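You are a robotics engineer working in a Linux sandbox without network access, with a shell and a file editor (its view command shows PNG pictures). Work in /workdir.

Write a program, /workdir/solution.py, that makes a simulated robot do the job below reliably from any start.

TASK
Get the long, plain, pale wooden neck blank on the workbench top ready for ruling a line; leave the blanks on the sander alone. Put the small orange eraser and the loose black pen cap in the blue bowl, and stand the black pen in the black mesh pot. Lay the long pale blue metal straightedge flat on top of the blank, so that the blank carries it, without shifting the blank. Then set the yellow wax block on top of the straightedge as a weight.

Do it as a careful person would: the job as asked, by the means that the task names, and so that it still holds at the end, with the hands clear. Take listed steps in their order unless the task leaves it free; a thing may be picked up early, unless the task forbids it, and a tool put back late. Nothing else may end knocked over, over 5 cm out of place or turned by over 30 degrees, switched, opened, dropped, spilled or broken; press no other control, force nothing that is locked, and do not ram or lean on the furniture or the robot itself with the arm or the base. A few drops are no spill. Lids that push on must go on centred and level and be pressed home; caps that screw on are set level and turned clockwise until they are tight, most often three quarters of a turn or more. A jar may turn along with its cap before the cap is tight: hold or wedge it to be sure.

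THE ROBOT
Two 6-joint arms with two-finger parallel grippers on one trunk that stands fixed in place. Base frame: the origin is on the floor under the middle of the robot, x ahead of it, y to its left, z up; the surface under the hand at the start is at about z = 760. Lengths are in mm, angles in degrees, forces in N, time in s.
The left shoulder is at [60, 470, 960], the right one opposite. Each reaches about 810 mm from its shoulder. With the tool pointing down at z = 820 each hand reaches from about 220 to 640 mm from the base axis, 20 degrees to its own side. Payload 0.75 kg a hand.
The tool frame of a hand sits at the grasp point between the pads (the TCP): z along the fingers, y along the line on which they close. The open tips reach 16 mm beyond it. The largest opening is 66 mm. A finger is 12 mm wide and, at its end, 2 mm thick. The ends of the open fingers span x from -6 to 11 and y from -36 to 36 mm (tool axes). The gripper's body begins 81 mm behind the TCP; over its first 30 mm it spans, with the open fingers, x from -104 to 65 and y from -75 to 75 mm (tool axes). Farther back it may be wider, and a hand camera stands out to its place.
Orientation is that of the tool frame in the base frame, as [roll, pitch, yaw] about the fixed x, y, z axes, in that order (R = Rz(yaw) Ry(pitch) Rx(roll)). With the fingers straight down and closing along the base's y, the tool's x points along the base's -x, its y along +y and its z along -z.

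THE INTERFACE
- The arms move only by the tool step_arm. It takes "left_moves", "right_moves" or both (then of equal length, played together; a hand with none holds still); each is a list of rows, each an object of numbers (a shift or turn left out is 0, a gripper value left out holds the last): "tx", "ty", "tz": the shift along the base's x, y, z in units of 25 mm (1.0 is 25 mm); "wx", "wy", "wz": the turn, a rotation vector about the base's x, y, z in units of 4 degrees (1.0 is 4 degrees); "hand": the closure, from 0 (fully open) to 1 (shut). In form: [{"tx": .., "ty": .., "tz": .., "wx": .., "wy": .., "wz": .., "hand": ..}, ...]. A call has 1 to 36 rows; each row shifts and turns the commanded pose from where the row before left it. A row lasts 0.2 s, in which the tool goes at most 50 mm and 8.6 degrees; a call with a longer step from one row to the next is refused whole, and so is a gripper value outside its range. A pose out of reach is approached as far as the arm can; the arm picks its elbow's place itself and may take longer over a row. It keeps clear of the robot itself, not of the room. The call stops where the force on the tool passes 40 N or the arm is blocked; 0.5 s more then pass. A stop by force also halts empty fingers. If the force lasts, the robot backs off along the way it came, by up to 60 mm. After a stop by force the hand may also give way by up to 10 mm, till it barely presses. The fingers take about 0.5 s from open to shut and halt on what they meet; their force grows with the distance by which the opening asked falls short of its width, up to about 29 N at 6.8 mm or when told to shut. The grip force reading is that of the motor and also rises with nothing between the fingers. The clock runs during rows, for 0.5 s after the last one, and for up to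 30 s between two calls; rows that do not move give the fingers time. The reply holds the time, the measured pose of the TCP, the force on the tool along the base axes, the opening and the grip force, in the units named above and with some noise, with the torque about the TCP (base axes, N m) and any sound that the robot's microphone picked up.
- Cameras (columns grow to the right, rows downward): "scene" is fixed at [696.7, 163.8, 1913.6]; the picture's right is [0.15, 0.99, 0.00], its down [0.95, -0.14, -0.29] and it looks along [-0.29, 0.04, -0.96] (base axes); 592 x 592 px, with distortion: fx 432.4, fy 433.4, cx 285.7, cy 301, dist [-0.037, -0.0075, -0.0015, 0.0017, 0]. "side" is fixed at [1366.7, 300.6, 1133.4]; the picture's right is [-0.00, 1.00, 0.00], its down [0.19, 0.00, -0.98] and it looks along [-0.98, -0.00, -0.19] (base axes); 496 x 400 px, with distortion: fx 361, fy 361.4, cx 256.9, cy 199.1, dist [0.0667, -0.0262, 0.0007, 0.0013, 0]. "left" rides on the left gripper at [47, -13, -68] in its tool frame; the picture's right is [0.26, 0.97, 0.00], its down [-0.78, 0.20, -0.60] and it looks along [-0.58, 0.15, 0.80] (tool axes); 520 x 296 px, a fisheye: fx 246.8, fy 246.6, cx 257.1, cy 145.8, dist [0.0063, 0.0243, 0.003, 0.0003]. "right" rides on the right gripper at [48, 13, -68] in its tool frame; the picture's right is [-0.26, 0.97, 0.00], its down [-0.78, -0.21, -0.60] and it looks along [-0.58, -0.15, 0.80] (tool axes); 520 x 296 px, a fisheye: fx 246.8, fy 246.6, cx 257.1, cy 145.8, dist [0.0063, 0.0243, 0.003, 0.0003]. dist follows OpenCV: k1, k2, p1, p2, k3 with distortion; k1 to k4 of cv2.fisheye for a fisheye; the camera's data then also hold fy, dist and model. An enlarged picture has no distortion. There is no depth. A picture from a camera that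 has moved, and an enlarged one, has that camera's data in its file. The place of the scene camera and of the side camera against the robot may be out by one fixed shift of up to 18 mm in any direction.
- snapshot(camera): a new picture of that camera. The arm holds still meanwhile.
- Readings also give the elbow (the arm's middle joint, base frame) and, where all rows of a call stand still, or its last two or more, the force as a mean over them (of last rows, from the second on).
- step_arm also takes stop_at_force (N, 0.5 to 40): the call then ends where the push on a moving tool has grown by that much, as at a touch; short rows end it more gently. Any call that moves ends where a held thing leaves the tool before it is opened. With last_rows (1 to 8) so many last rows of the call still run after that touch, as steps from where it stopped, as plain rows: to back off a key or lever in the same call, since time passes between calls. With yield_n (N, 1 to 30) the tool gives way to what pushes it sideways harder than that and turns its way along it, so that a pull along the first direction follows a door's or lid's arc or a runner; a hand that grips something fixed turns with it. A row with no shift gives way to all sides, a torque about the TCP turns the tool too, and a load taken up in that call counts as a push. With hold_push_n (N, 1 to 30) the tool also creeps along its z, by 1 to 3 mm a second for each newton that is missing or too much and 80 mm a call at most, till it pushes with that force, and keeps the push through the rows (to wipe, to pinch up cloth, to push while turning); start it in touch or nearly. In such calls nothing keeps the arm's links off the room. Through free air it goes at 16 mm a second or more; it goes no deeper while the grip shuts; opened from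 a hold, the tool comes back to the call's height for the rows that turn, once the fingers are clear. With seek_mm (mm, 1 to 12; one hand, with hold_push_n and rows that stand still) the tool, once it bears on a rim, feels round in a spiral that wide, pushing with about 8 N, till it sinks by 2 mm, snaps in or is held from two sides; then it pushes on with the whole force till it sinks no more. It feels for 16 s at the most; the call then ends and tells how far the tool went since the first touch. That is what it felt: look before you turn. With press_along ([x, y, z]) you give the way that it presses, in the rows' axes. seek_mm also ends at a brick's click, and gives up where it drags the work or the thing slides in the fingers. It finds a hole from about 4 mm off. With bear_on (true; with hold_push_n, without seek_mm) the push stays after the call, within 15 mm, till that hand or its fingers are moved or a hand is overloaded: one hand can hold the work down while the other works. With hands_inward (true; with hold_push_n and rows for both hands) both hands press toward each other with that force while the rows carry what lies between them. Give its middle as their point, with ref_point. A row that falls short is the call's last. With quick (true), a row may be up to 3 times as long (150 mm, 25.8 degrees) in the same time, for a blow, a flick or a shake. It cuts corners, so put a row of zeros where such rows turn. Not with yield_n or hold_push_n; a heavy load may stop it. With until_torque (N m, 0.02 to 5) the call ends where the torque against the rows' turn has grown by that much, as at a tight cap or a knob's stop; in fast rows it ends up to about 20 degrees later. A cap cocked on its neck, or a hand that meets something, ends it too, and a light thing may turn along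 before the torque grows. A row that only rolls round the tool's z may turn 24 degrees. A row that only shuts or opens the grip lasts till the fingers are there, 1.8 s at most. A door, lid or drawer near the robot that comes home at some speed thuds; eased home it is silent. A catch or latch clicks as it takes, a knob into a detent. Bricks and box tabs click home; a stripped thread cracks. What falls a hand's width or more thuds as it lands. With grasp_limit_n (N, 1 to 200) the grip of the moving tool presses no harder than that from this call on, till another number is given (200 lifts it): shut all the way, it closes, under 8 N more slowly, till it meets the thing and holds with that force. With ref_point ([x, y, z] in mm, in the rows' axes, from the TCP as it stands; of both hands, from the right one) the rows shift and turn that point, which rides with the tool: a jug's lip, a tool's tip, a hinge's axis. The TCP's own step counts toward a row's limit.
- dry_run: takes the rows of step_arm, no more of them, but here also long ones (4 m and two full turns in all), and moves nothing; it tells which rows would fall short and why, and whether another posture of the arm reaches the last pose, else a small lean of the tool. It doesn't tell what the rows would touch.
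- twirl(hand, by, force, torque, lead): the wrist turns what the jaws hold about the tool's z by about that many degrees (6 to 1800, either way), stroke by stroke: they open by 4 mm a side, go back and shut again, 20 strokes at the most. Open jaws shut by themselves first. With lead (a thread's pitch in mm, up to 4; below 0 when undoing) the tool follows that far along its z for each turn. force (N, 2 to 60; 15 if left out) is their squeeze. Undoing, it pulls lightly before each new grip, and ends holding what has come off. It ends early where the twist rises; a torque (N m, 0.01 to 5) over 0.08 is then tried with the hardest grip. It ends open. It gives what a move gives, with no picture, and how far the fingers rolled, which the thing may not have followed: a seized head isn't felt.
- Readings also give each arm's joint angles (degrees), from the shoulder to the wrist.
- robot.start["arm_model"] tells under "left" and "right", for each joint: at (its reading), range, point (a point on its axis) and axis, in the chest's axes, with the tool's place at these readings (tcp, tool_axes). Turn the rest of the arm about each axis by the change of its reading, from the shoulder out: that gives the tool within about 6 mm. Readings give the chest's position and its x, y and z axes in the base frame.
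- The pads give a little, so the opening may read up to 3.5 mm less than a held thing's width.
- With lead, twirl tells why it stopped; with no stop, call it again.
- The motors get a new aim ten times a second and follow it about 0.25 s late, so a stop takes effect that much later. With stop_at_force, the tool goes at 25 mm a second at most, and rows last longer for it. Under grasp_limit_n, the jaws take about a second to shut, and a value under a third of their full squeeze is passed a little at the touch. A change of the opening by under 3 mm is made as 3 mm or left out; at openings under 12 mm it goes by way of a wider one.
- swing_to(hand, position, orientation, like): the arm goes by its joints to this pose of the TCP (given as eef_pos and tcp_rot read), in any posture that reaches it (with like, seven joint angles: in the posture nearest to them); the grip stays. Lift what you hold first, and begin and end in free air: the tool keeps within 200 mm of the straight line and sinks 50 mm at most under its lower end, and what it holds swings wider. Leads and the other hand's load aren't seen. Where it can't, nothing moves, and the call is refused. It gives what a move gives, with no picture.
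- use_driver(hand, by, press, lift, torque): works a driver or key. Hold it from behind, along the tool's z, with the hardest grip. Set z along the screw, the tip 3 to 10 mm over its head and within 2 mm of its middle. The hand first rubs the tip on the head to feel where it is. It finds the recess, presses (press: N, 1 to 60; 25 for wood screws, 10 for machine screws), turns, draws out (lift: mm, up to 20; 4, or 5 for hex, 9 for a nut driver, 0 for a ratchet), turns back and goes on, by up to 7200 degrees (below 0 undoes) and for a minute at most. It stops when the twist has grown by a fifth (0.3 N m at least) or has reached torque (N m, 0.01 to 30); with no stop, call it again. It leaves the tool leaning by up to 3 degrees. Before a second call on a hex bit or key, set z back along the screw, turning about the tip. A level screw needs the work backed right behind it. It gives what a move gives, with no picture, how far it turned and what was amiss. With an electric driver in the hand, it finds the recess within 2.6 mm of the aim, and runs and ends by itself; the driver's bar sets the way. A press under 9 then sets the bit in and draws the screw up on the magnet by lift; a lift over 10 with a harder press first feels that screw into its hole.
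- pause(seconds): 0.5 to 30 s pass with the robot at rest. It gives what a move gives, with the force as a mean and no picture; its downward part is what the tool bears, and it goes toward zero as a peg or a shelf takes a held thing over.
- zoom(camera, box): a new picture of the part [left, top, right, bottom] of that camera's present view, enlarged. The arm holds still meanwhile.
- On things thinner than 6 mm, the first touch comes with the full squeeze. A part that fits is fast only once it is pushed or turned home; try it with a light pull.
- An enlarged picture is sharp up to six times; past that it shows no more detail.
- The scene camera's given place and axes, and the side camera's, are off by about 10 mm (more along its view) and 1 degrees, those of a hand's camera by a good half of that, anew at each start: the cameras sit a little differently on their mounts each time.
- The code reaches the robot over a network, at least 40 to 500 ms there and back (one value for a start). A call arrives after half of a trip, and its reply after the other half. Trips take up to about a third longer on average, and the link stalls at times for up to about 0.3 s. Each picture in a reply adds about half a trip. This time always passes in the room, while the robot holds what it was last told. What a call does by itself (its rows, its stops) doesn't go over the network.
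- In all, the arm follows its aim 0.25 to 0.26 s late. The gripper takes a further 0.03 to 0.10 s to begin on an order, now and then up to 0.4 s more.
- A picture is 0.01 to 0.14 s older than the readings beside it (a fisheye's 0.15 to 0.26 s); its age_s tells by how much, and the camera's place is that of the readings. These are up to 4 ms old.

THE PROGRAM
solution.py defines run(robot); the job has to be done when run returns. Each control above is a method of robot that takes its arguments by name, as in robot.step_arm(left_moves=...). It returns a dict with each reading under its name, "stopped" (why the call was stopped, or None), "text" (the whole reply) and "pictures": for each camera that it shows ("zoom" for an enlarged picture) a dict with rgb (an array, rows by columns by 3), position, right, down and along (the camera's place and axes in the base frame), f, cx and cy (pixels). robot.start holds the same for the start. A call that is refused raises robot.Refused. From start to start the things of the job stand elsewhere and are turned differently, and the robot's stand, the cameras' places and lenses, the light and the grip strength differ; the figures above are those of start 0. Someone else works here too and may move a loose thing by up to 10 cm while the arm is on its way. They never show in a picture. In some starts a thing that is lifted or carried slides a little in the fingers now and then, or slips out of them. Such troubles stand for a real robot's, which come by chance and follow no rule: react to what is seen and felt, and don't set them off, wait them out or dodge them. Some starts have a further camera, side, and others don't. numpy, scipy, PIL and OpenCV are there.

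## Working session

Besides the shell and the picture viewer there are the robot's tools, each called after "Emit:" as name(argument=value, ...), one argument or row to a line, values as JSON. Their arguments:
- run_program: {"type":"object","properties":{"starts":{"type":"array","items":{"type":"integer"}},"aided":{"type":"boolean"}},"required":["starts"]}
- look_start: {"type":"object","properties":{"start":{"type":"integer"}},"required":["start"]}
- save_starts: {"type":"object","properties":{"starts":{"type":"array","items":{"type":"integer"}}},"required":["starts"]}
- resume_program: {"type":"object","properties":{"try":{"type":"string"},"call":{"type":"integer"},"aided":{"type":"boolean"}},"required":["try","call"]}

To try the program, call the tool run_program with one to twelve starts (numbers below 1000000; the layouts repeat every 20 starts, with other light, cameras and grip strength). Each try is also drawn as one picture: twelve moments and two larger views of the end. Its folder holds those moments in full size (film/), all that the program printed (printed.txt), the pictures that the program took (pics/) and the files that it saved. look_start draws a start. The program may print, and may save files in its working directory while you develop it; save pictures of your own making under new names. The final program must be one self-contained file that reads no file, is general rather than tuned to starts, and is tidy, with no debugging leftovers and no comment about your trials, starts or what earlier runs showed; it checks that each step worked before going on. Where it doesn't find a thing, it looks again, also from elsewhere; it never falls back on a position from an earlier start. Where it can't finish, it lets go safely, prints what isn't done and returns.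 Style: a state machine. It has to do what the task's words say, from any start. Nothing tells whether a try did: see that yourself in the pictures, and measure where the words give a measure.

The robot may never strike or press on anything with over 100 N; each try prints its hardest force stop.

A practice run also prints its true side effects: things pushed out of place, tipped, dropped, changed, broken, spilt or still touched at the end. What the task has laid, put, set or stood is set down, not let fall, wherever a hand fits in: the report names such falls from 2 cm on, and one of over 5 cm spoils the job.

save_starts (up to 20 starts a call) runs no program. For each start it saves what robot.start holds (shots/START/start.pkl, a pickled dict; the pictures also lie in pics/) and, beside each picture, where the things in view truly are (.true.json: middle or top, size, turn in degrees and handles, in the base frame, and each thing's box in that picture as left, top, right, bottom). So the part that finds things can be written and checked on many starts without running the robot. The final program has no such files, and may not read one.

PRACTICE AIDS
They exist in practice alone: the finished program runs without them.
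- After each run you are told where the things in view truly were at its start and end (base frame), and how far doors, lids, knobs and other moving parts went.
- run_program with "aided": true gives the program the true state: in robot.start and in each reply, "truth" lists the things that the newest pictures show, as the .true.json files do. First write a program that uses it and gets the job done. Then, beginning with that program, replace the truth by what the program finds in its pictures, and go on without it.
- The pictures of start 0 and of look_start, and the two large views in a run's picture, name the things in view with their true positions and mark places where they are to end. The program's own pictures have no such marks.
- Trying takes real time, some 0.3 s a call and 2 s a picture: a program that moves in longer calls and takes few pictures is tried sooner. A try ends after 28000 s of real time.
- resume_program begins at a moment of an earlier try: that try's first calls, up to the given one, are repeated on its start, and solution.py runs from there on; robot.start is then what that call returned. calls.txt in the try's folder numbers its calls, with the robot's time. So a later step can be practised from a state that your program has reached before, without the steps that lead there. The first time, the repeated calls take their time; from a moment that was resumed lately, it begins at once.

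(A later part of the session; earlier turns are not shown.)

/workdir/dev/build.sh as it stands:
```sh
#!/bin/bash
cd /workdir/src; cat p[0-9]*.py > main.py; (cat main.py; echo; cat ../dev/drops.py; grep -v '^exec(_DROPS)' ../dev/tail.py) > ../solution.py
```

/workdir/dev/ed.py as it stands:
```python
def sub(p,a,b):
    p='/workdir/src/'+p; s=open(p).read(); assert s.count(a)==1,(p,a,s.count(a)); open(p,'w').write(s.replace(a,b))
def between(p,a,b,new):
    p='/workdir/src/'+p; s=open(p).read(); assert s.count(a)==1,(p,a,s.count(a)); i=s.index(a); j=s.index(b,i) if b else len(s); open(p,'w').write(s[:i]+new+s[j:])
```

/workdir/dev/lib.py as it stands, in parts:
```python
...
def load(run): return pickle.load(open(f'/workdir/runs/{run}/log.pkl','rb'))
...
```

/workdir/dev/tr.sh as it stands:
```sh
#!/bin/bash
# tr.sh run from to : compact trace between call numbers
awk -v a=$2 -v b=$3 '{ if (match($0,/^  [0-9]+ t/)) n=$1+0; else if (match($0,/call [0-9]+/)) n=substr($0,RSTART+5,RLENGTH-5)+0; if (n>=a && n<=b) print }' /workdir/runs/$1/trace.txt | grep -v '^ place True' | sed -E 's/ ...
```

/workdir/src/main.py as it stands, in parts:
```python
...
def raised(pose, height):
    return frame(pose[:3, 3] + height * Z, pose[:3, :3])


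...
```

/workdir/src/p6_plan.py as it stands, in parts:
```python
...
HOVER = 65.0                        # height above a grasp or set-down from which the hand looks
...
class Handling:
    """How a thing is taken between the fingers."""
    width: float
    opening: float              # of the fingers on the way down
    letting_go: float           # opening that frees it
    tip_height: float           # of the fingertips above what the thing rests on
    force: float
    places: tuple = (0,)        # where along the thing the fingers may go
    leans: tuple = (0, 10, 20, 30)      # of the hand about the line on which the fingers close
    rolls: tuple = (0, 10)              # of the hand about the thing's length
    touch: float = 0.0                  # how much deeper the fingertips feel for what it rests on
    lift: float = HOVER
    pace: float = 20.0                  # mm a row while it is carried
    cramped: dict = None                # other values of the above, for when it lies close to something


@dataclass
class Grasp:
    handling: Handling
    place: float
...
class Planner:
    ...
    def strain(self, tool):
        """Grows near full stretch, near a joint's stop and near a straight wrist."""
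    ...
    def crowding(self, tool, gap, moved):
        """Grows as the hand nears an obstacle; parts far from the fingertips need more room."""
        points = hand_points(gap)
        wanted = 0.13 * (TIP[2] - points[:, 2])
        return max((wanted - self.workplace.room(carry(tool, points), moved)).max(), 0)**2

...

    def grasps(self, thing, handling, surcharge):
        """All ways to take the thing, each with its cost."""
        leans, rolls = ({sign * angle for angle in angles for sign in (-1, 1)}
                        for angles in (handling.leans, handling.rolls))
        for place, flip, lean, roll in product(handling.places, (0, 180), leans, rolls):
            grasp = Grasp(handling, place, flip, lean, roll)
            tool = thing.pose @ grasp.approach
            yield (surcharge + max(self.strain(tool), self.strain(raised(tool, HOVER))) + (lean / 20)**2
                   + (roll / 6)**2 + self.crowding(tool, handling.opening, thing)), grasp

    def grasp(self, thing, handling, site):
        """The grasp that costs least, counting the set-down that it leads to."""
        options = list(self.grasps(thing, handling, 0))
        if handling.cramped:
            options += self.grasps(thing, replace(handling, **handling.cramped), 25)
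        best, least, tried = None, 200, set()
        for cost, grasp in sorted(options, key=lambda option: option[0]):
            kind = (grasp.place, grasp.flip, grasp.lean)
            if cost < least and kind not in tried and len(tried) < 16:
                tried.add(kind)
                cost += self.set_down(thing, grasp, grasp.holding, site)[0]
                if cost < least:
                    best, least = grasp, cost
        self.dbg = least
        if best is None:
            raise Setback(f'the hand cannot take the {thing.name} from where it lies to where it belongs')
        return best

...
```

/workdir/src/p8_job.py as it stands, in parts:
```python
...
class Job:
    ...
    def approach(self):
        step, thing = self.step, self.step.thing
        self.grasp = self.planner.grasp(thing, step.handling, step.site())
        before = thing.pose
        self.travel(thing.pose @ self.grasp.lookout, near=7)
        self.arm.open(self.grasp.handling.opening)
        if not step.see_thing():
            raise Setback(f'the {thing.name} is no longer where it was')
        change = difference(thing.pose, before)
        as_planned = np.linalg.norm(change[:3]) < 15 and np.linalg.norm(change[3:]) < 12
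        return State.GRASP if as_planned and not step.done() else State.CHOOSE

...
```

```bash
cd /workdir/dev; ./tr.sh 013_start12 44 95 | grep -E 'find eraser|grasp|GRASP' | cut -c1-150
```

```text
 find eraser scene True q[0.75 0.73 0.72 0.72] [439.3 201.4 760 ] yaw 21.58 true [453, 202, 778] yaw 25.0 tilt 22 z[760, 795]
 grasp (8, 180, 0, 0) cost 5
 find eraser hand True q[0.91 0.91 0.91 0.91] [426.8 192.3 760 ] yaw 20.13 true [453, 202, 778] yaw 25.0 tilt 22 z[760, 795]
 grasp (8, 0, 10, 10) cost 9
 find eraser hand True q[0.9 0.9 0.9 0.9] [439.8 205.2 760 ] yaw 13.75 true [453, 202, 778] yaw 25.0 tilt 22 z[760, 795]
 grasp (8, 0, -20, 0) cost 5
 find eraser hand True q[0.72 0.7 0.69 0.69] [449 200.5 760 ] yaw 37.60 true [453, 202, 778] yaw 25.0 tilt 22 z[760, 795]
 grasp (8, 180, 0, 0) cost 5
 find eraser hand True q[0.87 0.87 0.87 0.85] [427.1 190.7 760 ] yaw 21.78 true [453, 202, 778] yaw 25.0 tilt 22 z[760, 795]
 grasp (8, 0, 10, 10) cost 9
 find eraser hand True q[0.91 0.91 0.91 0.91] [439.2 205.4 760 ] yaw 13.55 true [453, 202, 778] yaw 25.0 tilt 22 z[760, 795]
 grasp (8, 0, 0, 0) cost 5
 find eraser hand True q[0.91 0.91 0.91 0.91] [443.1 200 760 ] yaw 34.54 true [453, 202, 778] yaw 25.0 tilt 22 z[760, 795]
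 grasp (8, 180, 0, 0) cost 5
 find eraser hand True q[0.9 0.9 0.9 0.88] [428.3 191.4 760 ] yaw 21.58 true [453, 202, 778] yaw 25.0 tilt 22 z[760, 795]
 grasp (8, 180, 20, 0) cost 8
 find eraser hand True q[1.02 1.02 1 1 ] [439.7 199.3 782 ] yaw 26.09 true [453, 202, 778] yaw 25.0 tilt 22 z[760, 795]
 grasp (8, 180, 0, 0) cost 5
 find eraser hand True q[0.96 0.96 0.96 0.96] [429.7 193.6 760 ] yaw 21.97 true [453, 202, 778] yaw 25.0 tilt 22 z[760, 795]
 grasp (8, 0, 10, 0) cost 6
 find eraser hand True q[0.92 0.92 0.91 0.91] [440 201.7 760 ] yaw 17.04 true [453, 202, 778] yaw 25.0 tilt 22 z[760, 795]
GRASP eraser call 95 t285
```

```bash
cd /workdir/dev; cat > e_.py <<'EOF'
from ed import *
P='p6_plan.py'
between(P,"    def grasps(self, thing, handling, surcharge):","        best, least, tried",'''    def effort(self, thing, grasp):
        """The cost of taking the thing, where it lies now, with this grasp."""
        tool = thing.pose @ grasp.approach
        return (max(self.strain(tool), self.strain(raised(tool, HOVER))) + (grasp.lean / 20)**2
                + (grasp.roll / 6)**2 + self.crowding(tool, grasp.handling.opening, thing))

    def grasp(self, thing, handling, site):
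        """The grasp that costs least, counting the set-down that it leads to."""
        options = [(self.effort(thing, grasp), grasp) for grasp in handling.grasps()]
        if handling.cramped:
            cramped = replace(handling, **handling.cramped)
            options += [(self.effort(thing, grasp) + 25, grasp) for grasp in cramped.grasps()]
''')
sub(P,'''for when it lies close to something
''','''for when it lies close to something

    def grasps(self):
        leans, rolls = ({*angles, *np.negative(angles).tolist()} for angles in (self.leans, self.rolls))
        return [Grasp(self, *choice) for choice in product(self.places, (0, 180), leans, rolls)]
''')
P='p8_job.py'
sub(P,"        before = thing.pose\n","        before, effort = thing.pose, self.planner.effort(thing, self.grasp)\n")
sub(P,'''        as_planned = np.linalg.norm(change[:3]) < 15 and np.linalg.norm(change[3:]) < 12
''','''        as_planned = (np.linalg.norm(change[:3]) < 30 and np.linalg.norm(change[3:]) < 25
                      and self.planner.effort(thing, self.grasp) < 1.5 * effort + 25)
''')
EOF
python3 e_.py
cat > drops.py <<'EOF'
def DROPS(start):
    k=int(abs(start['left_eef_pos'][0]*10+start['right_eef_pos'][1]*10+start['left_force'][0]*10))
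    r=np.random.default_rng(k+1)
    return [(n,'CARRY',round(float(r.uniform(0.1,1.0)),2),12) if r.random()<0.5 else (n,'GRASP',round(float(r.uniform(0.6,1.0)),2),7) for n in ('eraser','pen cap','pen','wax block')]
EOF
./build.sh; python3 tp.py 0
```

```text
0 ser 3 (8,0,-20,0) z87 b291 8+0s | cap 10 (0,0,-30,-10) z89 b143 5+0s | pen 7 (38,180,20,0) z118 b26 12+0s | ock 2 (0,180,0,8) z79 b437 0+0s
```

Emit:
run_program(
  starts=[8,14,15,16,17,18],
  aided=true,
)

```text
start 8: the program ran to its end; ended at 833 s after 369 calls; force stops 0; side effects: pen/cap was dropped, not set down; pen cap was let fall 7 cm into its place; picture: runs/014_start8/film.png
truly, at the start (base frame, mm): eraser middle [398.0, 211.0, 788.0], turned 0.0 degrees; parts bowl middle [573.0, 149.0, 785.0], turned 149.0 degrees; pen cap middle [394.0, -42.0, 787.0], turned -87.0 degrees; ballpoint pen middle [388.0, 80.0, 786.0], turned 1.0 degrees; pen pot middle [493.0, -7.0, 809.0], turned -88.0 degrees; straightedge middle [328.0, 400.0, 771.0], turned -90.0 degrees; long neck blank middle [400.0, 330.0, 771.0], turned -90.0 degrees; wax block middle [510.0, 283.0, 771.0], turned 31.0 degrees; idler roller middle [267.0, -273.0, 995.0], slid to 0.0 (shut 0.0, open 6.0); belt tension lever middle [497.0, -213.0, 997.0], turned to 0.0 degrees (shut 0.0, open 60.0); sander cord middle [333.0, -149.0, 754.0]; shaped neck middle [491.0, -289.0, 1085.0], turned -4.0 degrees; motor pulley middle [496.0, -209.0, 853.0], turned to -0.0 degrees (shut 0.0, open 360.0); rough neck blank middle [491.0, -292.0, 1045.0], turned -4.0 degrees; sander plug middle [300.0, -130.0, 685.0], turned -90.0 degrees; sander switch middle [350.0, -291.0, 796.0], turned to -0.0 degrees (shut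 0.0, open 50.0)
truly, at the end (base frame, mm): eraser middle [583.0, 157.0, 770.0], turned -59.0 degrees; parts bowl middle [573.0, 149.0, 785.0], turned 149.0 degrees; pen cap middle [361.0, 122.0, 765.0], turned 9.0 degrees; ballpoint pen middle [413.0, 81.0, 787.0], turned -179.0 degrees; pen pot middle [493.0, -7.0, 809.0], turned -88.0 degrees; straightedge middle [328.0, 400.0, 771.0], turned -90.0 degrees; long neck blank middle [400.0, 330.0, 771.0], turned -90.0 degrees; wax block middle [510.0, 283.0, 771.0], turned 31.0 degrees; idler roller middle [267.0, -273.0, 995.0], slid to 0.0 (shut 0.0, open 6.0); shaped neck middle [491.0, -289.0, 1085.0], turned -4.0 degrees; belt tension lever middle [497.0, -213.0, 997.0], turned to 0.0 degrees (shut 0.0, open 60.0); rough neck blank middle [491.0, -292.0, 1045.0], turned -4.0 degrees; sander cord middle [333.0, -149.0, 754.0]
truly, parts that move: idler roller slides from 0 (shut) to 6 (open) mm: 0 at the start, 0 to 0 on the way, 0 at the end; belt tension lever turns from 0 (shut) to 60 (open) degrees: 0 at the start, 0 to 0 on the way, 0 at the end; motor pulley turns from 0 (shut) to 360 (open) degrees: -0 at the start, -0 to -0 on the way, -0 at the end; sander switch turns from 0 (shut) to 50 (open) degrees: -0 at the start, -0 to -0 on the way, -0 at the end; bar clamp pad slides from -20 (shut) to 19 (open) mm: 0 at the start, 0 to 0 on the way, 0 at the end; bar clamp screw turns from -1800 (shut) to 1710 (open) degrees: 0 at the start, 0 to 0 on the way, 0 at the end; bar clamp jaw slides from -29 (shut) to 133 (open) mm: 0 at the start, 0 to 0 on the way, 0 at the end
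GRASP: a move was stopped: test drop
CARRY: a move was stopped: test drop
SEARCH: the pen cap or the bowl is nowhere to be seen
SEARCH: the pen cap or the bowl is nowhere to be seen
SEARCH: the pen cap or the bowl is nowhere to be seen
SEARCH: the pen cap or the bowl is nowhere to be seen
SEARCH: the pen cap or the bowl is nowhere to be seen
SEARCH: the pen cap or the bowl is nowhere to be seen
SEARCH: the pen cap or the bowl is nowhere to be seen
SEARCH: the pen cap or the bowl is nowhere to be seen
Not done: put the pen cap in the bowl; stand the pen in the pot; lay the straightedge on the blank; set the wax block on the straightedge

start 14: the program ran to its end; ended at 718 s after 305 calls; force stops 0; side effects: none; picture: runs/014_start14/film.png
truly, at the start (base frame, mm): eraser middle [398.0, 211.0, 788.0], turned 0.0 degrees; parts bowl middle [487.0, 160.0, 785.0], turned -90.0 degrees; pen cap middle [394.0, -42.0, 787.0], turned -87.0 degrees; ballpoint pen middle [388.0, 80.0, 786.0], turned 1.0 degrees; pen pot middle [571.0, 31.0, 809.0], turned -146.0 degrees; straightedge middle [328.0, 400.0, 771.0], turned -90.0 degrees; long neck blank middle [400.0, 330.0, 771.0], turned -90.0 degrees; wax block middle [532.0, 280.0, 771.0], turned -9.0 degrees; tracking knob middle [281.0, -357.0, 995.0], turned to -0.0 degrees (shut -270.0, open 270.0); shaped neck middle [491.0, -289.0, 1085.0], turned -4.0 degrees; rough neck blank middle [491.0, -292.0, 1045.0], turned -4.0 degrees; idler roller middle [267.0, -273.0, 995.0], slid to 0.0 (shut 0.0, open 6.0); disc table middle [632.0, -430.0, 976.0], turned to 0.0 degrees (shut 0.0, open 45.0); belt tension lever middle [497.0, -213.0, 997.0], turned to 0.0 degrees (shut 0.0, open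 60.0); sanding disc middle [640.0, -307.0, 995.0], turned to -0.0 degrees (shut 0.0, open 360.0); sander switch middle [350.0, -291.0, 796.0], turned to -0.0 degrees (shut 0.0, open 50.0)
truly, at the end (base frame, mm): eraser middle [497.0, 158.0, 770.0], turned 5.0 degrees; parts bowl middle [495.0, 178.0, 785.0], turned -86.0 degrees; pen cap middle [484.0, 194.0, 772.0], turned 7.0 degrees; ballpoint pen middle [571.0, 28.0, 834.0], turned -165.0 degrees; pen pot middle [571.0, 31.0, 809.0], turned -146.0 degrees; straightedge middle [402.0, 400.0, 793.0], turned -90.0 degrees; long neck blank middle [404.0, 330.0, 771.0], turned -90.0 degrees; wax block middle [401.0, 367.0, 815.0], turned -89.0 degrees; tracking knob middle [281.0, -357.0, 995.0], turned to -0.0 degrees (shut -270.0, open 270.0); shaped neck middle [491.0, -289.0, 1085.0], turned -4.0 degrees; rough neck blank middle [491.0, -292.0, 1045.0], turned -4.0 degrees; idler roller middle [267.0, -273.0, 995.0], slid to 0.0 (shut 0.0, open 6.0); disc table middle [632.0, -430.0, 976.0], turned to 0.0 degrees (shut 0.0, open 45.0); belt tension lever middle [497.0, -213.0, 997.0], turned to 0.0 degrees (shut 0.0, open 60.0); sanding disc middle [640.0, -307.0, 995.0], turned to -0.0 degrees (shut 0.0, open 360.0); sander switch middle [350.0, -291.0, 796.0], turned to -0.0 degrees (shut 0.0, open 50.0)
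truly, parts that move: tracking knob turns from -270 (shut) to 270 (open) degrees: -0 at the start, -0 to -0 on the way, -0 at the end; idler roller slides from 0 (shut) to 6 (open) mm: 0 at the start, 0 to 0 on the way, 0 at the end; disc table turns from 0 (shut) to 45 (open) degrees: 0 at the start, 0 to 0 on the way, 0 at the end; belt tension lever turns from 0 (shut) to 60 (open) degrees: 0 at the start, 0 to 0 on the way, 0 at the end; sanding disc turns from 0 (shut) to 360 (open) degrees: -0 at the start, -0 to -0 on the way, -0 at the end; sander switch turns from 0 (shut) to 50 (open) degrees: -0 at the start, -0 to -0 on the way, -0 at the end; motor pulley turns from 0 (shut) to 360 (open) degrees: -0 at the start, -0 to -0 on the way, -0 at the end
GRASP: a move was stopped: test drop
CARRY: a move was stopped: test drop
CHECK: the pen cap is not seen where it was set down
GRASP: a move was stopped: test drop
GRASP: a move was stopped: test drop
All steps are done.

start 15: the program ran to its end; ended at 757 s after 326 calls; force stops 0; side effects: none; picture: runs/014_start15/film.png
truly, at the start (base frame, mm): eraser middle [398.0, 211.0, 788.0], turned 0.0 degrees; parts bowl middle [519.0, 143.0, 785.0], turned 81.0 degrees; pen cap middle [394.0, -42.0, 787.0], turned -87.0 degrees; ballpoint pen middle [388.0, 80.0, 786.0], turned 1.0 degrees; pen pot middle [568.0, -7.0, 809.0], turned -142.0 degrees; straightedge middle [328.0, 400.0, 771.0], turned -90.0 degrees; long neck blank middle [400.0, 330.0, 771.0], turned -90.0 degrees; wax block middle [528.0, 339.0, 771.0], turned 51.0 degrees; idler roller middle [266.0, -273.0, 995.0], slid to 0.0 (shut 0.0, open 6.0); belt tension lever middle [497.0, -213.0, 997.0], turned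 to 0.0 degrees (shut 0.0, open 60.0); sander cord middle [333.0, -149.0, 754.0]; shaped neck middle [491.0, -289.0, 1085.0], turned -4.0 degrees; motor pulley middle [496.0, -209.0, 853.0], turned to -0.0 degrees (shut 0.0, open 360.0); rough neck blank middle [491.0, -292.0, 1045.0], turned -4.0 degrees; tracking knob middle [281.0, -357.0, 995.0], turned to -0.0 degrees (shut -270.0, open 270.0); sander switch middle [350.0, -291.0, 796.0], turned to -0.0 degrees (shut 0.0, open 50.0)
truly, at the end (base frame, mm): eraser middle [570.0, 85.0, 770.0], turned 55.0 degrees; parts bowl middle [557.0, 96.0, 785.0], turned 81.0 degrees; pen cap middle [570.0, 106.0, 781.0], turned -145.0 degrees; ballpoint pen middle [571.0, -5.0, 834.0], turned -87.0 degrees; pen pot middle [568.0, -7.0, 809.0], turned -142.0 degrees; straightedge middle [402.0, 400.0, 793.0], turned -90.0 degrees; long neck blank middle [400.0, 330.0, 771.0], turned -90.0 degrees; wax block middle [403.0, 366.0, 815.0], turned -89.0 degrees; idler roller middle [266.0, -273.0, 995.0], slid to 0.0 (shut 0.0, open 6.0); tracking knob middle [281.0, -357.0, 995.0], turned to -0.0 degrees (shut -270.0, open 270.0); shaped neck middle [491.0, -289.0, 1085.0], turned -4.0 degrees; belt tension lever middle [497.0, -213.0, 997.0], turned to 0.0 degrees (shut 0.0, open 60.0); rough neck blank middle [491.0, -292.0, 1045.0], turned -4.0 degrees; sander cord middle [333.0, -149.0, 754.0]
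truly, parts that move: idler roller slides from 0 (shut) to 6 (open) mm: 0 at the start, 0 to 0 on the way, 0 at the end; belt tension lever turns from 0 (shut) to 60 (open) degrees: 0 at the start, 0 to 0 on the way, 0 at the end; motor pulley turns from 0 (shut) to 360 (open) degrees: -0 at the start, -0 to -0 on the way, -0 at the end; tracking knob turns from -270 (shut) to 270 (open) degrees: -0 at the start, -0 to -0 on the way, -0 at the end; sander switch turns from 0 (shut) to 50 (open) degrees: -0 at the start, -0 to -0 on the way, -0 at the end; bar clamp pad slides from -20 (shut) to 19 (open) mm: 0 at the start, 0 to 0 on the way, 0 at the end; bar clamp screw turns from -1800 (shut) to 1710 (open) degrees: 0 at the start, 0 to 0 on the way, 0 at the end; bar clamp jaw slides from -29 (shut) to 133 (open) mm: 0 at the start, 0 to 0 on the way, 0 at the end
GRASP: a move was stopped: stopped in row 7 (left hand): the held thing left the tool; the commanded pose is now the measured one
CARRY: a move was stopped: test drop
GRASP: a move was stopped: test drop
GRASP: a move was stopped: test drop
GRASP: a move was stopped: test drop
All steps are done.

start 16: the program ran to its end; ended at 652 s after 285 calls; force stops 0; side effects: none; picture: runs/014_start16/film.png
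truly, at the start (base frame, mm): eraser middle [398.0, 211.0, 788.0], turned 0.0 degrees; parts bowl middle [533.0, 197.0, 785.0], turned -101.0 degrees; pen cap middle [394.0, -42.0, 787.0], turned -87.0 degrees; ballpoint pen middle [388.0, 80.0, 786.0], turned 1.0 degrees; pen pot middle [562.0, 47.0, 809.0], turned 165.0 degrees; straightedge middle [328.0, 400.0, 771.0], turned -90.0 degrees; long neck blank middle [400.0, 330.0, 771.0], turned -90.0 degrees; wax block middle [552.0, 400.0, 771.0], turned 163.0 degrees; shaped neck middle [491.0, -289.0, 1085.0], turned -4.0 degrees; rough neck blank middle [491.0, -292.0, 1045.0], turned -4.0 degrees; idler roller middle [267.0, -273.0, 995.0], slid to 0.0 (shut 0.0, open 6.0); disc table middle [632.0, -430.0, 976.0], turned to 0.0 degrees (shut 0.0, open 45.0); belt tension lever middle [497.0, -213.0, 997.0], turned to 0.0 degrees (shut 0.0, open 60.0); sanding disc middle [640.0, -307.0, 995.0], turned to -0.0 degrees (shut 0.0, open 360.0); sander switch middle [350.0, -291.0, 796.0], turned to -0.0 degrees (shut 0.0, open 50.0); motor pulley middle [496.0, -209.0, 853.0], turned to -0.0 degrees (shut 0.0, open 360.0)
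truly, at the end (base frame, mm): eraser middle [538.0, 180.0, 770.0], turned -2.0 degrees; parts bowl middle [536.0, 195.0, 785.0], turned -104.0 degrees; pen cap middle [553.0, 205.0, 769.0], turned -112.0 degrees; ballpoint pen middle [554.0, 39.0, 834.0], turned -177.0 degrees; pen pot middle [562.0, 47.0, 809.0], turned 165.0 degrees; straightedge middle [399.0, 401.0, 793.0], turned -89.0 degrees; long neck blank middle [402.0, 330.0, 771.0], turned -90.0 degrees; wax block middle [397.0, 365.0, 815.0], turned 90.0 degrees; shaped neck middle [491.0, -289.0, 1085.0], turned -4.0 degrees; rough neck blank middle [491.0, -292.0, 1045.0], turned -4.0 degrees; idler roller middle [267.0, -273.0, 995.0], slid to 0.0 (shut 0.0, open 6.0); disc table middle [632.0, -430.0, 976.0], turned to 0.0 degrees (shut 0.0, open 45.0); belt tension lever middle [497.0, -213.0, 997.0], turned to 0.0 degrees (shut 0.0, open 60.0); sanding disc middle [640.0, -307.0, 995.0], turned to -0.0 degrees (shut 0.0, open 360.0); sander switch middle [350.0, -291.0, 796.0], turned to -0.0 degrees (shut 0.0, open 50.0); motor pulley middle [496.0, -209.0, 853.0], turned to -0.0 degrees (shut 0.0, open 360.0)
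truly, parts that move: idler roller slides from 0 (shut) to 6 (open) mm: 0 at the start, 0 to 0 on the way, 0 at the end; disc table turns from 0 (shut) to 45 (open) degrees: 0 at the start, 0 to 0 on the way, 0 at the end; belt tension lever turns from 0 (shut) to 60 (open) degrees: 0 at the start, 0 to 0 on the way, 0 at the end; sanding disc turns from 0 (shut) to 360 (open) degrees: -0 at the start, -0 to -0 on the way, -0 at the end; sander switch turns from 0 (shut) to 50 (open) degrees: -0 at the start, -0 to -0 on the way, -0 at the end; motor pulley turns from 0 (shut) to 360 (open) degrees: -0 at the start, -0 to -0 on the way, -0 at the end
GRASP: a move was stopped: test drop
GRASP: a move was stopped: test drop
GRASP: a move was stopped: test drop
GRASP: a move was stopped: test drop
All steps are done.

start 17: the program ran to its end; ended at 779 s after 353 calls; force stops 1, the hardest at 40 N; side effects: pen/cap was dropped, not set down; pen cap was let fall 6 cm into its place; picture: runs/014_start17/film.png
truly, at the start (base frame, mm): eraser middle [398.0, 211.0, 788.0], turned 0.0 degrees; parts bowl middle [522.0, 155.0, 785.0], turned 6.0 degrees; pen cap middle [394.0, -42.0, 787.0], turned -87.0 degrees; ballpoint pen middle [388.0, 80.0, 786.0], turned 1.0 degrees; pen pot middle [533.0, -80.0, 809.0], turned 102.0 degrees; straightedge middle [328.0, 400.0, 771.0], turned -90.0 degrees; long neck blank middle [400.0, 330.0, 771.0], turned -90.0 degrees; wax block middle [572.0, 377.0, 771.0], turned 141.0 degrees; tracking knob middle [281.0, -357.0, 995.0], turned to -0.0 degrees (shut -270.0, open 270.0); shaped neck middle [491.0, -289.0, 1085.0], turned -4.0 degrees; rough neck blank middle [491.0, -292.0, 1045.0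], turned -4.0 degrees; idler roller middle [267.0, -273.0, 995.0], slid to 0.0 (shut 0.0, open 6.0); disc table middle [632.0, -430.0, 976.0], turned to 0.0 degrees (shut 0.0, open 45.0); belt tension lever middle [497.0, -213.0, 997.0], turned to 0.0 degrees (shut 0.0, open 60.0); sanding disc middle [640.0, -307.0, 995.0], turned to -0.0 degrees (shut 0.0, open 360.0); sander switch middle [350.0, -291.0, 796.0], turned to -0.0 degrees (shut 0.0, open 50.0)
truly, at the end (base frame, mm): eraser middle [521.0, 145.0, 770.0], turned -8.0 degrees; parts bowl middle [522.0, 155.0, 785.0], turned 6.0 degrees; pen cap middle [519.0, 148.0, 781.0], turned -75.0 degrees; ballpoint pen middle [538.0, -79.0, 821.0], turned 59.0 degrees; pen pot middle [533.0, -80.0, 809.0], turned 102.0 degrees; straightedge middle [399.0, 401.0, 793.0], turned -90.0 degrees; long neck blank middle [400.0, 330.0, 771.0], turned -90.0 degrees; wax block middle [399.0, 364.0, 815.0], turned 89.0 degrees; tracking knob middle [281.0, -357.0, 995.0], turned to -0.0 degrees (shut -270.0, open 270.0); shaped neck middle [491.0, -289.0, 1085.0], turned -4.0 degrees; rough neck blank middle [491.0, -292.0, 1045.0], turned -4.0 degrees; idler roller middle [267.0, -273.0, 995.0], slid to 0.0 (shut 0.0, open 6.0); disc table middle [632.0, -430.0, 976.0], turned to 0.0 degrees (shut 0.0, open 45.0); belt tension lever middle [497.0, -213.0, 997.0], turned to 0.0 degrees (shut 0.0, open 60.0); sanding disc middle [640.0, -307.0, 995.0], turned to -0.0 degrees (shut 0.0, open 360.0); sander switch middle [350.0, -291.0, 796.0], turned to -0.0 degrees (shut 0.0, open 50.0)
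truly, parts that move: tracking knob turns from -270 (shut) to 270 (open) degrees: -0 at the start, -0 to -0 on the way, -0 at the end; idler roller slides from 0 (shut) to 6 (open) mm: 0 at the start, 0 to 0 on the way, 0 at the end; disc table turns from 0 (shut) to 45 (open) degrees: 0 at the start, 0 to 0 on the way, 0 at the end; belt tension lever turns from 0 (shut) to 60 (open) degrees: 0 at the start, 0 to 0 on the way, 0 at the end; sanding disc turns from 0 (shut) to 360 (open) degrees: -0 at the start, -0 to -0 on the way, -0 at the end; sander switch turns from 0 (shut) to 50 (open) degrees: -0 at the start, -0 to -0 on the way, -0 at the end; motor pulley turns from 0 (shut) to 360 (open) degrees: -0 at the start, -0 to -0 on the way, -0 at the end; bar clamp screw turns from -1800 (shut) to 1710 (open) degrees: 0 at the start, 0 to 0 on the way, 0 at the end
GRASP: a move was stopped: test drop
GRASP: a move was stopped: stopped in row 9 (left hand): the held thing left the tool; the commanded pose is now the measured one
APPROACH: the eraser is no longer where it was
APPROACH: the eraser is no longer where it was
APPROACH: the eraser is no longer where it was
CARRY: a move was stopped: test drop
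CARRY: a move was stopped: test drop
GRASP: a move was stopped: stopped in row 2 (left hand): the held thing left the tool; the commanded pose is now the measured one
CHECK: a move was stopped: stopped in row 6 (left hand): the force on the tool passed its limit at 40 N (the readings are from after the stop); the commanded pose is now the measured one
GRASP: a move was stopped: test drop
All steps are done.

start 18: the program ran to its end; ended at 769 s after 314 calls; force stops 0; side effects: eraser was dropped, not set down; pen/cap was dropped, not set down; eraser was let fall 6 cm into its place; pen cap was let fall 8 cm into its place; picture: runs/014_start18/film.png
truly, at the start (base frame, mm): eraser middle [398.0, 211.0, 788.0], turned 0.0 degrees; parts bowl middle [527.0, 188.0, 785.0], turned -69.0 degrees; pen cap middle [394.0, -42.0, 787.0], turned -87.0 degrees; ballpoint pen middle [388.0, 80.0, 786.0], turned 1.0 degrees; pen pot middle [502.0, 5.0, 809.0], turned -64.0 degrees; straightedge middle [328.0, 400.0, 771.0], turned -90.0 degrees; long neck blank middle [400.0, 330.0, 771.0], turned -90.0 degrees; wax block middle [513.0, 348.0, 771.0], turned 107.0 degrees; tracking knob middle [281.0, -357.0, 995.0], turned to -0.0 degrees (shut -270.0, open 270.0); shaped neck middle [491.0, -289.0, 1085.0], turned -4.0 degrees; rough neck blank middle [491.0, -292.0, 1045.0], turned -4.0 degrees; idler roller middle [267.0, -273.0, 995.0], slid to 0.0 (shut 0.0, open 6.0); disc table middle [632.0, -430.0, 976.0], turned to 0.0 degrees (shut 0.0, open 45.0); belt tension lever middle [497.0, -213.0, 997.0], turned to 0.0 degrees (shut 0.0, open 60.0); sanding disc middle [640.0, -307.0, 995.0], turned to -0.0 degrees (shut 0.0, open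 360.0); sander switch middle [350.0, -291.0, 796.0], turned to -0.0 degrees (shut 0.0, open 50.0)
truly, at the end (base frame, mm): eraser middle [537.0, 199.0, 770.0], turned -100.0 degrees; parts bowl middle [517.0, 202.0, 785.0], turned -62.0 degrees; pen cap middle [510.0, 179.0, 771.0], turned 60.0 degrees; ballpoint pen middle [505.0, 0.0, 821.0], turned -177.0 degrees; pen pot middle [502.0, 5.0, 809.0], turned -63.0 degrees; straightedge middle [403.0, 399.0, 793.0], turned -90.0 degrees; long neck blank middle [400.0, 330.0, 771.0], turned -90.0 degrees; wax block middle [408.0, 364.0, 815.0], turned 90.0 degrees; tracking knob middle [281.0, -357.0, 995.0], turned to -0.0 degrees (shut -270.0, open 270.0); shaped neck middle [491.0, -289.0, 1085.0], turned -4.0 degrees; rough neck blank middle [491.0, -292.0, 1045.0], turned -4.0 degrees; idler roller middle [267.0, -273.0, 995.0], slid to 0.0 (shut 0.0, open 6.0); disc table middle [632.0, -430.0, 976.0], turned to 0.0 degrees (shut 0.0, open 45.0); belt tension lever middle [497.0, -213.0, 997.0], turned to 0.0 degrees (shut 0.0, open 60.0); sanding disc middle [640.0, -307.0, 995.0], turned to -0.0 degrees (shut 0.0, open 360.0); sander switch middle [350.0, -291.0, 796.0], turned to -0.0 degrees (shut 0.0, open 50.0)
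truly, parts that move: tracking knob turns from -270 (shut) to 270 (open) degrees: -0 at the start, -0 to -0 on the way, -0 at the end; idler roller slides from 0 (shut) to 6 (open) mm: 0 at the start, 0 to 0 on the way, 0 at the end; disc table turns from 0 (shut) to 45 (open) degrees: 0 at the start, 0 to 0 on the way, 0 at the end; belt tension lever turns from 0 (shut) to 60 (open) degrees: 0 at the start, 0 to 0 on the way, 0 at the end; sanding disc turns from 0 (shut) to 360 (open) degrees: -0 at the start, -0 to -0 on the way, -0 at the end; sander switch turns from 0 (shut) to 50 (open) degrees: -0 at the start, -0 to -0 on the way, -0 at the end; motor pulley turns from 0 (shut) to 360 (open) degrees: -0 at the start, -0 to -0 on the way, -0 at the end; bar clamp screw turns from -1800 (shut) to 1710 (open) degrees: 0 at the start, 0 to 0 on the way, 0 at the end
CARRY: a move was stopped: test drop
CARRY: a move was stopped: test drop
CARRY: a move was stopped: test drop
GRASP: the hand met something 12 mm above where it was going
GRASP: the hand met something 12 mm above where it was going
GRASP: the hand met something 13 mm above where it was going
GRASP: the hand met something 25 mm above where it was going
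GRASP: the hand met something 24 mm above where it was going
All steps are done.
```

```bash
cd /workdir/dev; cat > mv.py <<'EOF'
# mv.py run name... : calls at which things truly moved while not held
from lib import *
L=load(sys.argv[1]); N={'blank':'long neck blank','bowl':'parts bowl','pot':'pen pot','pen':'ballpoint pen','se':'straightedge','cap':'pen cap','eraser':'eraser','wax':'wax block'}
for n in sys.argv[2:]:
    last=None; out=[]
    for i,(nm,k,r,_) in enumerate(L):
        t=next((t for t in r.get('truth') or [] if t['name']==N[n]),None)
        if t and (last is None or np.abs(np.array(t['centre'])-last).max()>1.5): last=np.array(t['centre']); out.append(f"{i}:{last.astype(int).tolist()}")
    print(n,*out)
EOF
python3 mv.py 014_start14 blank bowl; python3 mv.py 014_start16 blank bowl; python3 mv.py 014_start18 bowl pot; python3 mv.py 014_start15 bowl;  grep -E '^(GRASP|CHECK|##|!!)' ../runs/014_start14/trace.txt | cut -c1-50 | tr '\n' ';'
```

```text
blank 0:[400, 330, 771] 189:[403, 330, 771]
bowl 0:[487, 160, 785] 113:[498, 170, 805] 114:[500, 178, 785] 136:[495, 178, 785]
blank 0:[400, 330, 771] 156:[402, 330, 771]
bowl 0:[533, 197, 785] 132:[535, 195, 785]
bowl 0:[527, 188, 785] 117:[528, 187, 788] 120:[528, 188, 785] 137:[527, 188, 787] 140:[528, 188, 789] 143:[528, 189, 785] 159:[528, 189, 787] 161:[528, 188, 789] 164:[528, 189, 785] 178:[526, 190, 785] 181:[524, 192, 785] 196:[520, 197, 786] 219:[518, 198, 785] 220:[517, 202, 785]
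pot 0:[502, 5, 809]
bowl 0:[519, 143, 785] 71:[557, 97, 785]
GRASP eraser call 32 t74;## drop ('eraser', 'GRASP', 0.96, 7) 6 9;!! GRASP: a move was stopped: test drop;GRASP eraser call 53 t127;CHECK eraser call 72 t173;GRASP pen cap call 83 t196;## drop ('pen cap', 'CARRY', 0.46, 12) 7 18;!! CARRY: a move was stopped: test drop;GRASP pen cap call 112 t270;CHECK pen cap call 137 t331;!! CHECK: the pen cap is not seen where it was set;GRASP pen call 158 t379;## drop ('pen', 'GRASP', 0.88, 7) 5 9;!! GRASP: a move was stopped: test drop;GRASP pen call 181 t439;CHECK pen call 211 t511;GRASP straightedge call 223 t535;CHECK straightedge call 242 t582;GRASP wax block call 250 t593;## drop ('wax block', 'GRASP', 0.65, 7) 4 9;!! GRASP: a move was stopped: test drop;GRASP wax block call 271 t643;CHECK wax block call 294 t697;!! All steps are done.;
```

```bash
cd /workdir/dev; ./tr.sh 014_start14 106 120 | grep -v -E 'find (pot|wax|pen s|eras)|bar ' | cut -c1-160; echo; ./tr.sh 014_start14 176 191 | grep -v -E 'find (pot|wax|pen cap|eras|bowl)|bar '| cut -c1-160; echo; ./tr.sh 014_start16 146 157 | grep -v -E 'find (pot|wax|pen cap|eras|bowl)|bar '| cut -c1-160
```

```text
CHOOSE pen cap call 107 t256
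APPROACH pen cap call 107 t256
 grasp (0, 180, -30, 0) cost 29
 108 t266 24r d [ 43.4 -11.5 5.2] tip [454.7 84 827.7] F [ 3 -4 1] gap 27.1 
 109 t268 6r d [-0.5 0.9 -4.7] tip [454 86.1 816.8] F [ 9 -14 -3] gap 27.1 
 110 t270 2r d [0 0 0] tip [453.9 86.3 816.8] F [ 8 -12 -3] gap 27.1 
 find pen cap hand True q[0.76 0.75 0 0 ] [481.8 94.9 760 ] yaw 18.72 true [486, 101, 766] yaw -70.0 tilt 91 z[757, 775]
GRASP pen cap call 112 t270
 113 t276 8r d [ 22.8 8.8 -30.4] tip [481.7 93.5 796 ] F [-8 10 1] gap 26.8 
 114 t278 8r d [ 0.2 1.1 -19.2] tip [481.7 95.7 775.7] F [-4 4 2] gap 27.1 
 115 t281 7r d [-0 -0.9 -9.1] tip [482.2 94.4 764.8] F [ 0 2 -0] gap 27.1 
 116 t283 7r d [-0.4 0.3 -3.6] tip [483.3 95.2 764.2] F [ 2 -2 1] gap 26.8 
 117 t285 7r d [-0 -0.1 -4.6] tip [483.5 94.8 764.1] F [-2 1 5] gap 27.7 
 118 t286 1r d [ 1.5 -0.1 7.4] tip [483.7 94.9 764.3] F [ 4 -5 -1] gap 27.1 
 lowered err [ 1.63 0.04 4.68 0.05 -0.87 -0.08]
 119 t289 5r d [0 0 0] tip [483.2 95.2 764.2] F [ 4 -6 0] gap 10.8 
 120 t292 9r d [-0.8 0.6 63.8] tip [481.8 94.1 820.9] F [ 8 -10 -3] gap 10.8 held [ 6 -8 17] tilt 89 z[813, 831]

CHOOSE pen call 177 t418
APPROACH pen call 177 t418
 grasp (38, 180, 20, 0) cost 2
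 178 t438 19r d [ 277.1 -48.4 -303.2] tip [386 147 839.4] F [-2 -0 1] gap 26.0 
 179 t439 2r d [0 0 0] tip [386 147 839.4] F [-2 1 -0] gap 26.0 
 place False 11/15 own 
 find pen hand True q[0.88 0.86 0.32 0.07] [391.5 74.7 782 ] yaw 90.00 true [386, 84, 787] yaw 1.0 tilt 90 z[781, 792]
GRASP pen call 181 t439
 182 t445 8r d [ 5.5 -34.4 0.1] tip [391.3 113.6 837.4] F [ 1 -1 0] gap 26.0 
 183 t448 8r d [ -0.3 -0.9 -29 ] tip [391.6 112.6 808.6] F [-2 2 -1] gap 26.0 
 184 t450 7r d [ -0.3 0 -14.7] tip [390.4 113 794.2] F [-2 2 -1] gap 26.0 
 185 t452 7r d [ 1 -0.3 -7.6] tip [391.8 112.5 786.7] F [-0 1 0] gap 26.0 
 186 t455 7r d [-0.3 0.2 -3.9] tip [393.5 111.2 786.8] F [ 2 -0 2] gap 26.0 
 187 t457 7r d [-0.1 -0 -4 ] tip [393.6 110.9 786.7] F [ 1 0 10] gap 26.0 
 188 t458 1r d [ 2 -1.7 7.9] tip [393.6 110.9 786.7] F [ 1 -0 2] gap 26.0 
 lowered err [ 1.98 -1.69 5.91 -0.54 -0.58 -0.03]
 189 t461 5r d [0 0 0] tip [393.4 110.6 786.9] F [-0 -0 1] gap 7.3 
 190 t464 9r d [-0.7 2.4 61.7] tip [391.6 113.9 842.9] F [ 5 -3 -4] gap 7.3 held [-24 -9 26] tilt 89 z[835, 848]
 191 t466 6r d [-0.2 -1.1 6.2] tip [391.7 111.7 849.5] F [ 6 -6 -1] gap 7.3 held [-24 -8 27] tilt 90 z[842, 855]
CARRY pen call 191 t466

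 146 t345 2r d [0 0 0] tip [382.7 143.3 848.1] F [ 4 -3 -3] gap 26.9 
 find pen hand True q[0.95 0.94 0.37 0.23] [385.4 76.2 782 ] yaw 91.56 true [388, 80, 787] yaw 1.0 tilt 90 z[781, 792]
GRASP pen call 148 t345
 149 t352 8r d [ -2 -29.8 -34 ] tip [385.5 114.3 815.9] F [-2 2 -2] gap 26.9 
 150 t355 8r d [ -1.1 -0.2 -18.6] tip [381.5 115.1 796.8] F [-7 6 -0] gap 26.9 
 151 t357 7r d [ 2.7 -0.9 -9 ] tip [384.7 113.2 788.1] F [-2 1 -0] gap 26.9 
 152 t359 7r d [-0.3 1.1 -4.7] tip [383.6 113.6 784.4] F [-3 1 1] gap 26.9 
 153 t361 7r d [ 0.8 0.5 -3.7] tip [385.2 113.9 784.5] F [-6 4 2] gap 26.9 
 154 t363 7r d [-0 0 -3.8] tip [386.3 113.5 784.3] F [-6 4 8] gap 27.1 
 155 t364 1r d [ 1.8 -0.6 7.3] tip [386.3 113.4 784.4] F [-2 0 1] gap 27.4 
 lowered err [ 1.74 -0.67 3.64 -0.45 -0.46 0.07]
 156 t367 5r d [0 0 0] tip [386.8 113.6 784.7] F [-2 1 1] gap 7.7 
## drop ('pen', 'GRASP', 0.82, 7) 5 9
 157 t369 7r d [ 0.5 -1.8 68 ] tip [385.7 116 836.7] F [ -1 0 -10] gap 7.4 held [-31 0 26] tilt 89 z[831, 845]
```

```bash
cd /workdir/dev; cat > mb.py <<'EOF'
from lib import *
for run in sys.argv[1:]:
    L=load(run); last=None; out=[]
    for i,(nm,k,r,_) in enumerate(L):
        t=next((t for t in r.get('truth') or [] if t['name']=='long neck blank'),None)
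        if t and (last is None or np.abs(np.array(t['centre'])-last).max()>0.5):
            if last is not None: out.append(f"{i}{'S' if 'grasp_limit_n' in k else ''}:{(np.array(t['centre'])-last)[:2].astype(int).tolist()}@y{r.get('left_eef_pos',[0,0])[1]:.0f}")
            last=np.array(t['centre'])
    print(run,*out)
EOF
python3 mb.py $(cd ../runs; ls -d 01[1-4]*)
```

```text
011_start22 75:[1, 0]@y-13 77:[0, -1]@y-14
011_start23
011_start24
011_start25
011_start26
011_start28
011_start30
011_start31
012_start2 167S:[1, 0]@y894 175:[3, 0]@y894 192:[2, 0]@y444
012_start3
012_start4 177:[3, 0]@y903
012_start5 109S:[1, 0]@y107 145:[2, 0]@y392
012_start7 182:[1, 0]@y848
013_start10
013_start11
013_start12
013_start8
014_start14 189S:[3, 0]@y119 239:[1, 0]@y390
014_start15
014_start16 156S:[2, 0]@y113
014_start17
014_start18
014_start8
```

```bash
cd /workdir/dev; grep -E '^(GRASP|CHECK|APPR|##|!!)' ../runs/014_start17/trace.txt | cut -c1-45 | sed -E 's/ t[0-9]+$//' | tr '\n' ';'; echo; grep -E '^ find eraser' ../runs/014_start17/trace.txt | sed -n '4,16p' | sed -E 's/ +/ /g' | cut -c1-150
```

```text
APPROACH eraser call 27;APPROACH eraser call 31;GRASP eraser call 34;## drop ('eraser', 'GRASP', 0.84, 7) 5 9;!! GRASP: a move was stopped: test drop;APPROACH eraser call 51;GRASP eraser call 56;!! GRASP: a move was stopped: stopped in row ;APPROACH eraser call 71;!! APPROACH: the eraser is no longer where it;APPROACH eraser call 85;!! APPROACH: the eraser is no longer where it;APPROACH eraser call 100;!! APPROACH: the eraser is no longer where it;APPROACH eraser call 115;GRASP eraser call 120;CHECK eraser call 142;APPROACH pen cap call 149;GRASP pen cap call 153;## drop ('pen cap', 'CARRY', 0.89, 12) 14 19;!! CARRY: a move was stopped: test drop;APPROACH pen call 176;GRASP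 pen call 180;## drop ('pen', 'CARRY', 0.48, 12) 13 30;!! CARRY: a move was stopped: test drop;APPROACH pen call 200;GRASP pen call 206;!! GRASP: a move was stopped: stopped in row ;APPROACH pen call 224;GRASP pen call 229;CHECK pen call 255;!! CHECK: a move was stopped: stopped in row ;APPROACH straightedge call 268;GRASP straightedge call 273;CHECK straightedge call 290;APPROACH wax block call 294;GRASP wax block call 298;## drop ('wax block', 'GRASP', 1.0, 7) 6 9;!! GRASP: a move was stopped: test drop;APPROACH wax block call 315;GRASP wax block call 320;CHECK wax block call 342;!! All steps are done.;
 find eraser scene True q[1.04 1.04 1.04 1.04] [385.5 205.2 782. ] yaw -0.20 true [402.0, 208.0, 788.0] yaw 0.0 tilt 0 z[782.0, 794.0]
 find eraser hand True q[1.11 1.1 1.09 1.09] [387.6 205.2 782. ] yaw -1.84 true [402.0, 208.0, 788.0] yaw 0.0 tilt 0 z[782.0, 794.0]
 find eraser scene True q[1.01 1.01 1.01 1. ] [390.2 225.9 782. ] yaw -29.18 true [405.0, 223.0, 788.0] yaw -29.0 tilt 0 z[782.0, 794.0]
 find eraser hand False q[0.34 0.34 0.33] [390.2 225.9 782. ] yaw -29.18 true [405.0, 223.0, 788.0] yaw -29.0 tilt 0 z[782.0, 794.0]
 find eraser scene False q[0.15] [390.2 225.9 782. ] yaw -29.18 true [405.0, 223.0, 788.0] yaw -29.0 tilt 0 z[782.0, 794.0]
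 find eraser scene True q[1.09 1.09 1.08 1.08] [390. 225.9 782. ] yaw -29.18 true [405.0, 223.0, 788.0] yaw -29.0 tilt 0 z[782.0, 794.0]
 find eraser hand False q[0.55 0.55 0.51 0.46] [390. 225.9 782. ] yaw -29.18 true [405.0, 223.0, 788.0] yaw -29.0 tilt 0 z[782.0, 794.0]
 find eraser scene False q[0.15] [390. 225.9 782. ] yaw -29.18 true [405.0, 223.0, 788.0] yaw -29.0 tilt 0 z[782.0, 794.0]
 find eraser scene True q[1.09 1.08 1.08 1.08] [390.1 226. 782. ] yaw -29.18 true [405.0, 223.0, 788.0] yaw -29.0 tilt 0 z[782.0, 794.0]
 find eraser hand False q[0.41 0.4 0.4 ] [390.1 226. 782. ] yaw -29.18 true [405.0, 223.0, 788.0] yaw -29.0 tilt 0 z[782.0, 794.0]
 find eraser scene False q[0.15] [390.1 226. 782. ] yaw -29.18 true [405.0, 223.0, 788.0] yaw -29.0 tilt 0 z[782.0, 794.0]
 find eraser scene True q[1.08 1.08 1.08 1.08] [390.1 225.9 782. ] yaw -29.18 true [405.0, 223.0, 788.0] yaw -29.0 tilt 0 z[782.0, 794.0]
 find eraser hand True q[0.72 0.72 0.67 0.61] [391.5 224.2 782. ] yaw -29.18 true [405.0, 223.0, 788.0] yaw -29.0 tilt 0 z[782.0, 794.0]
```

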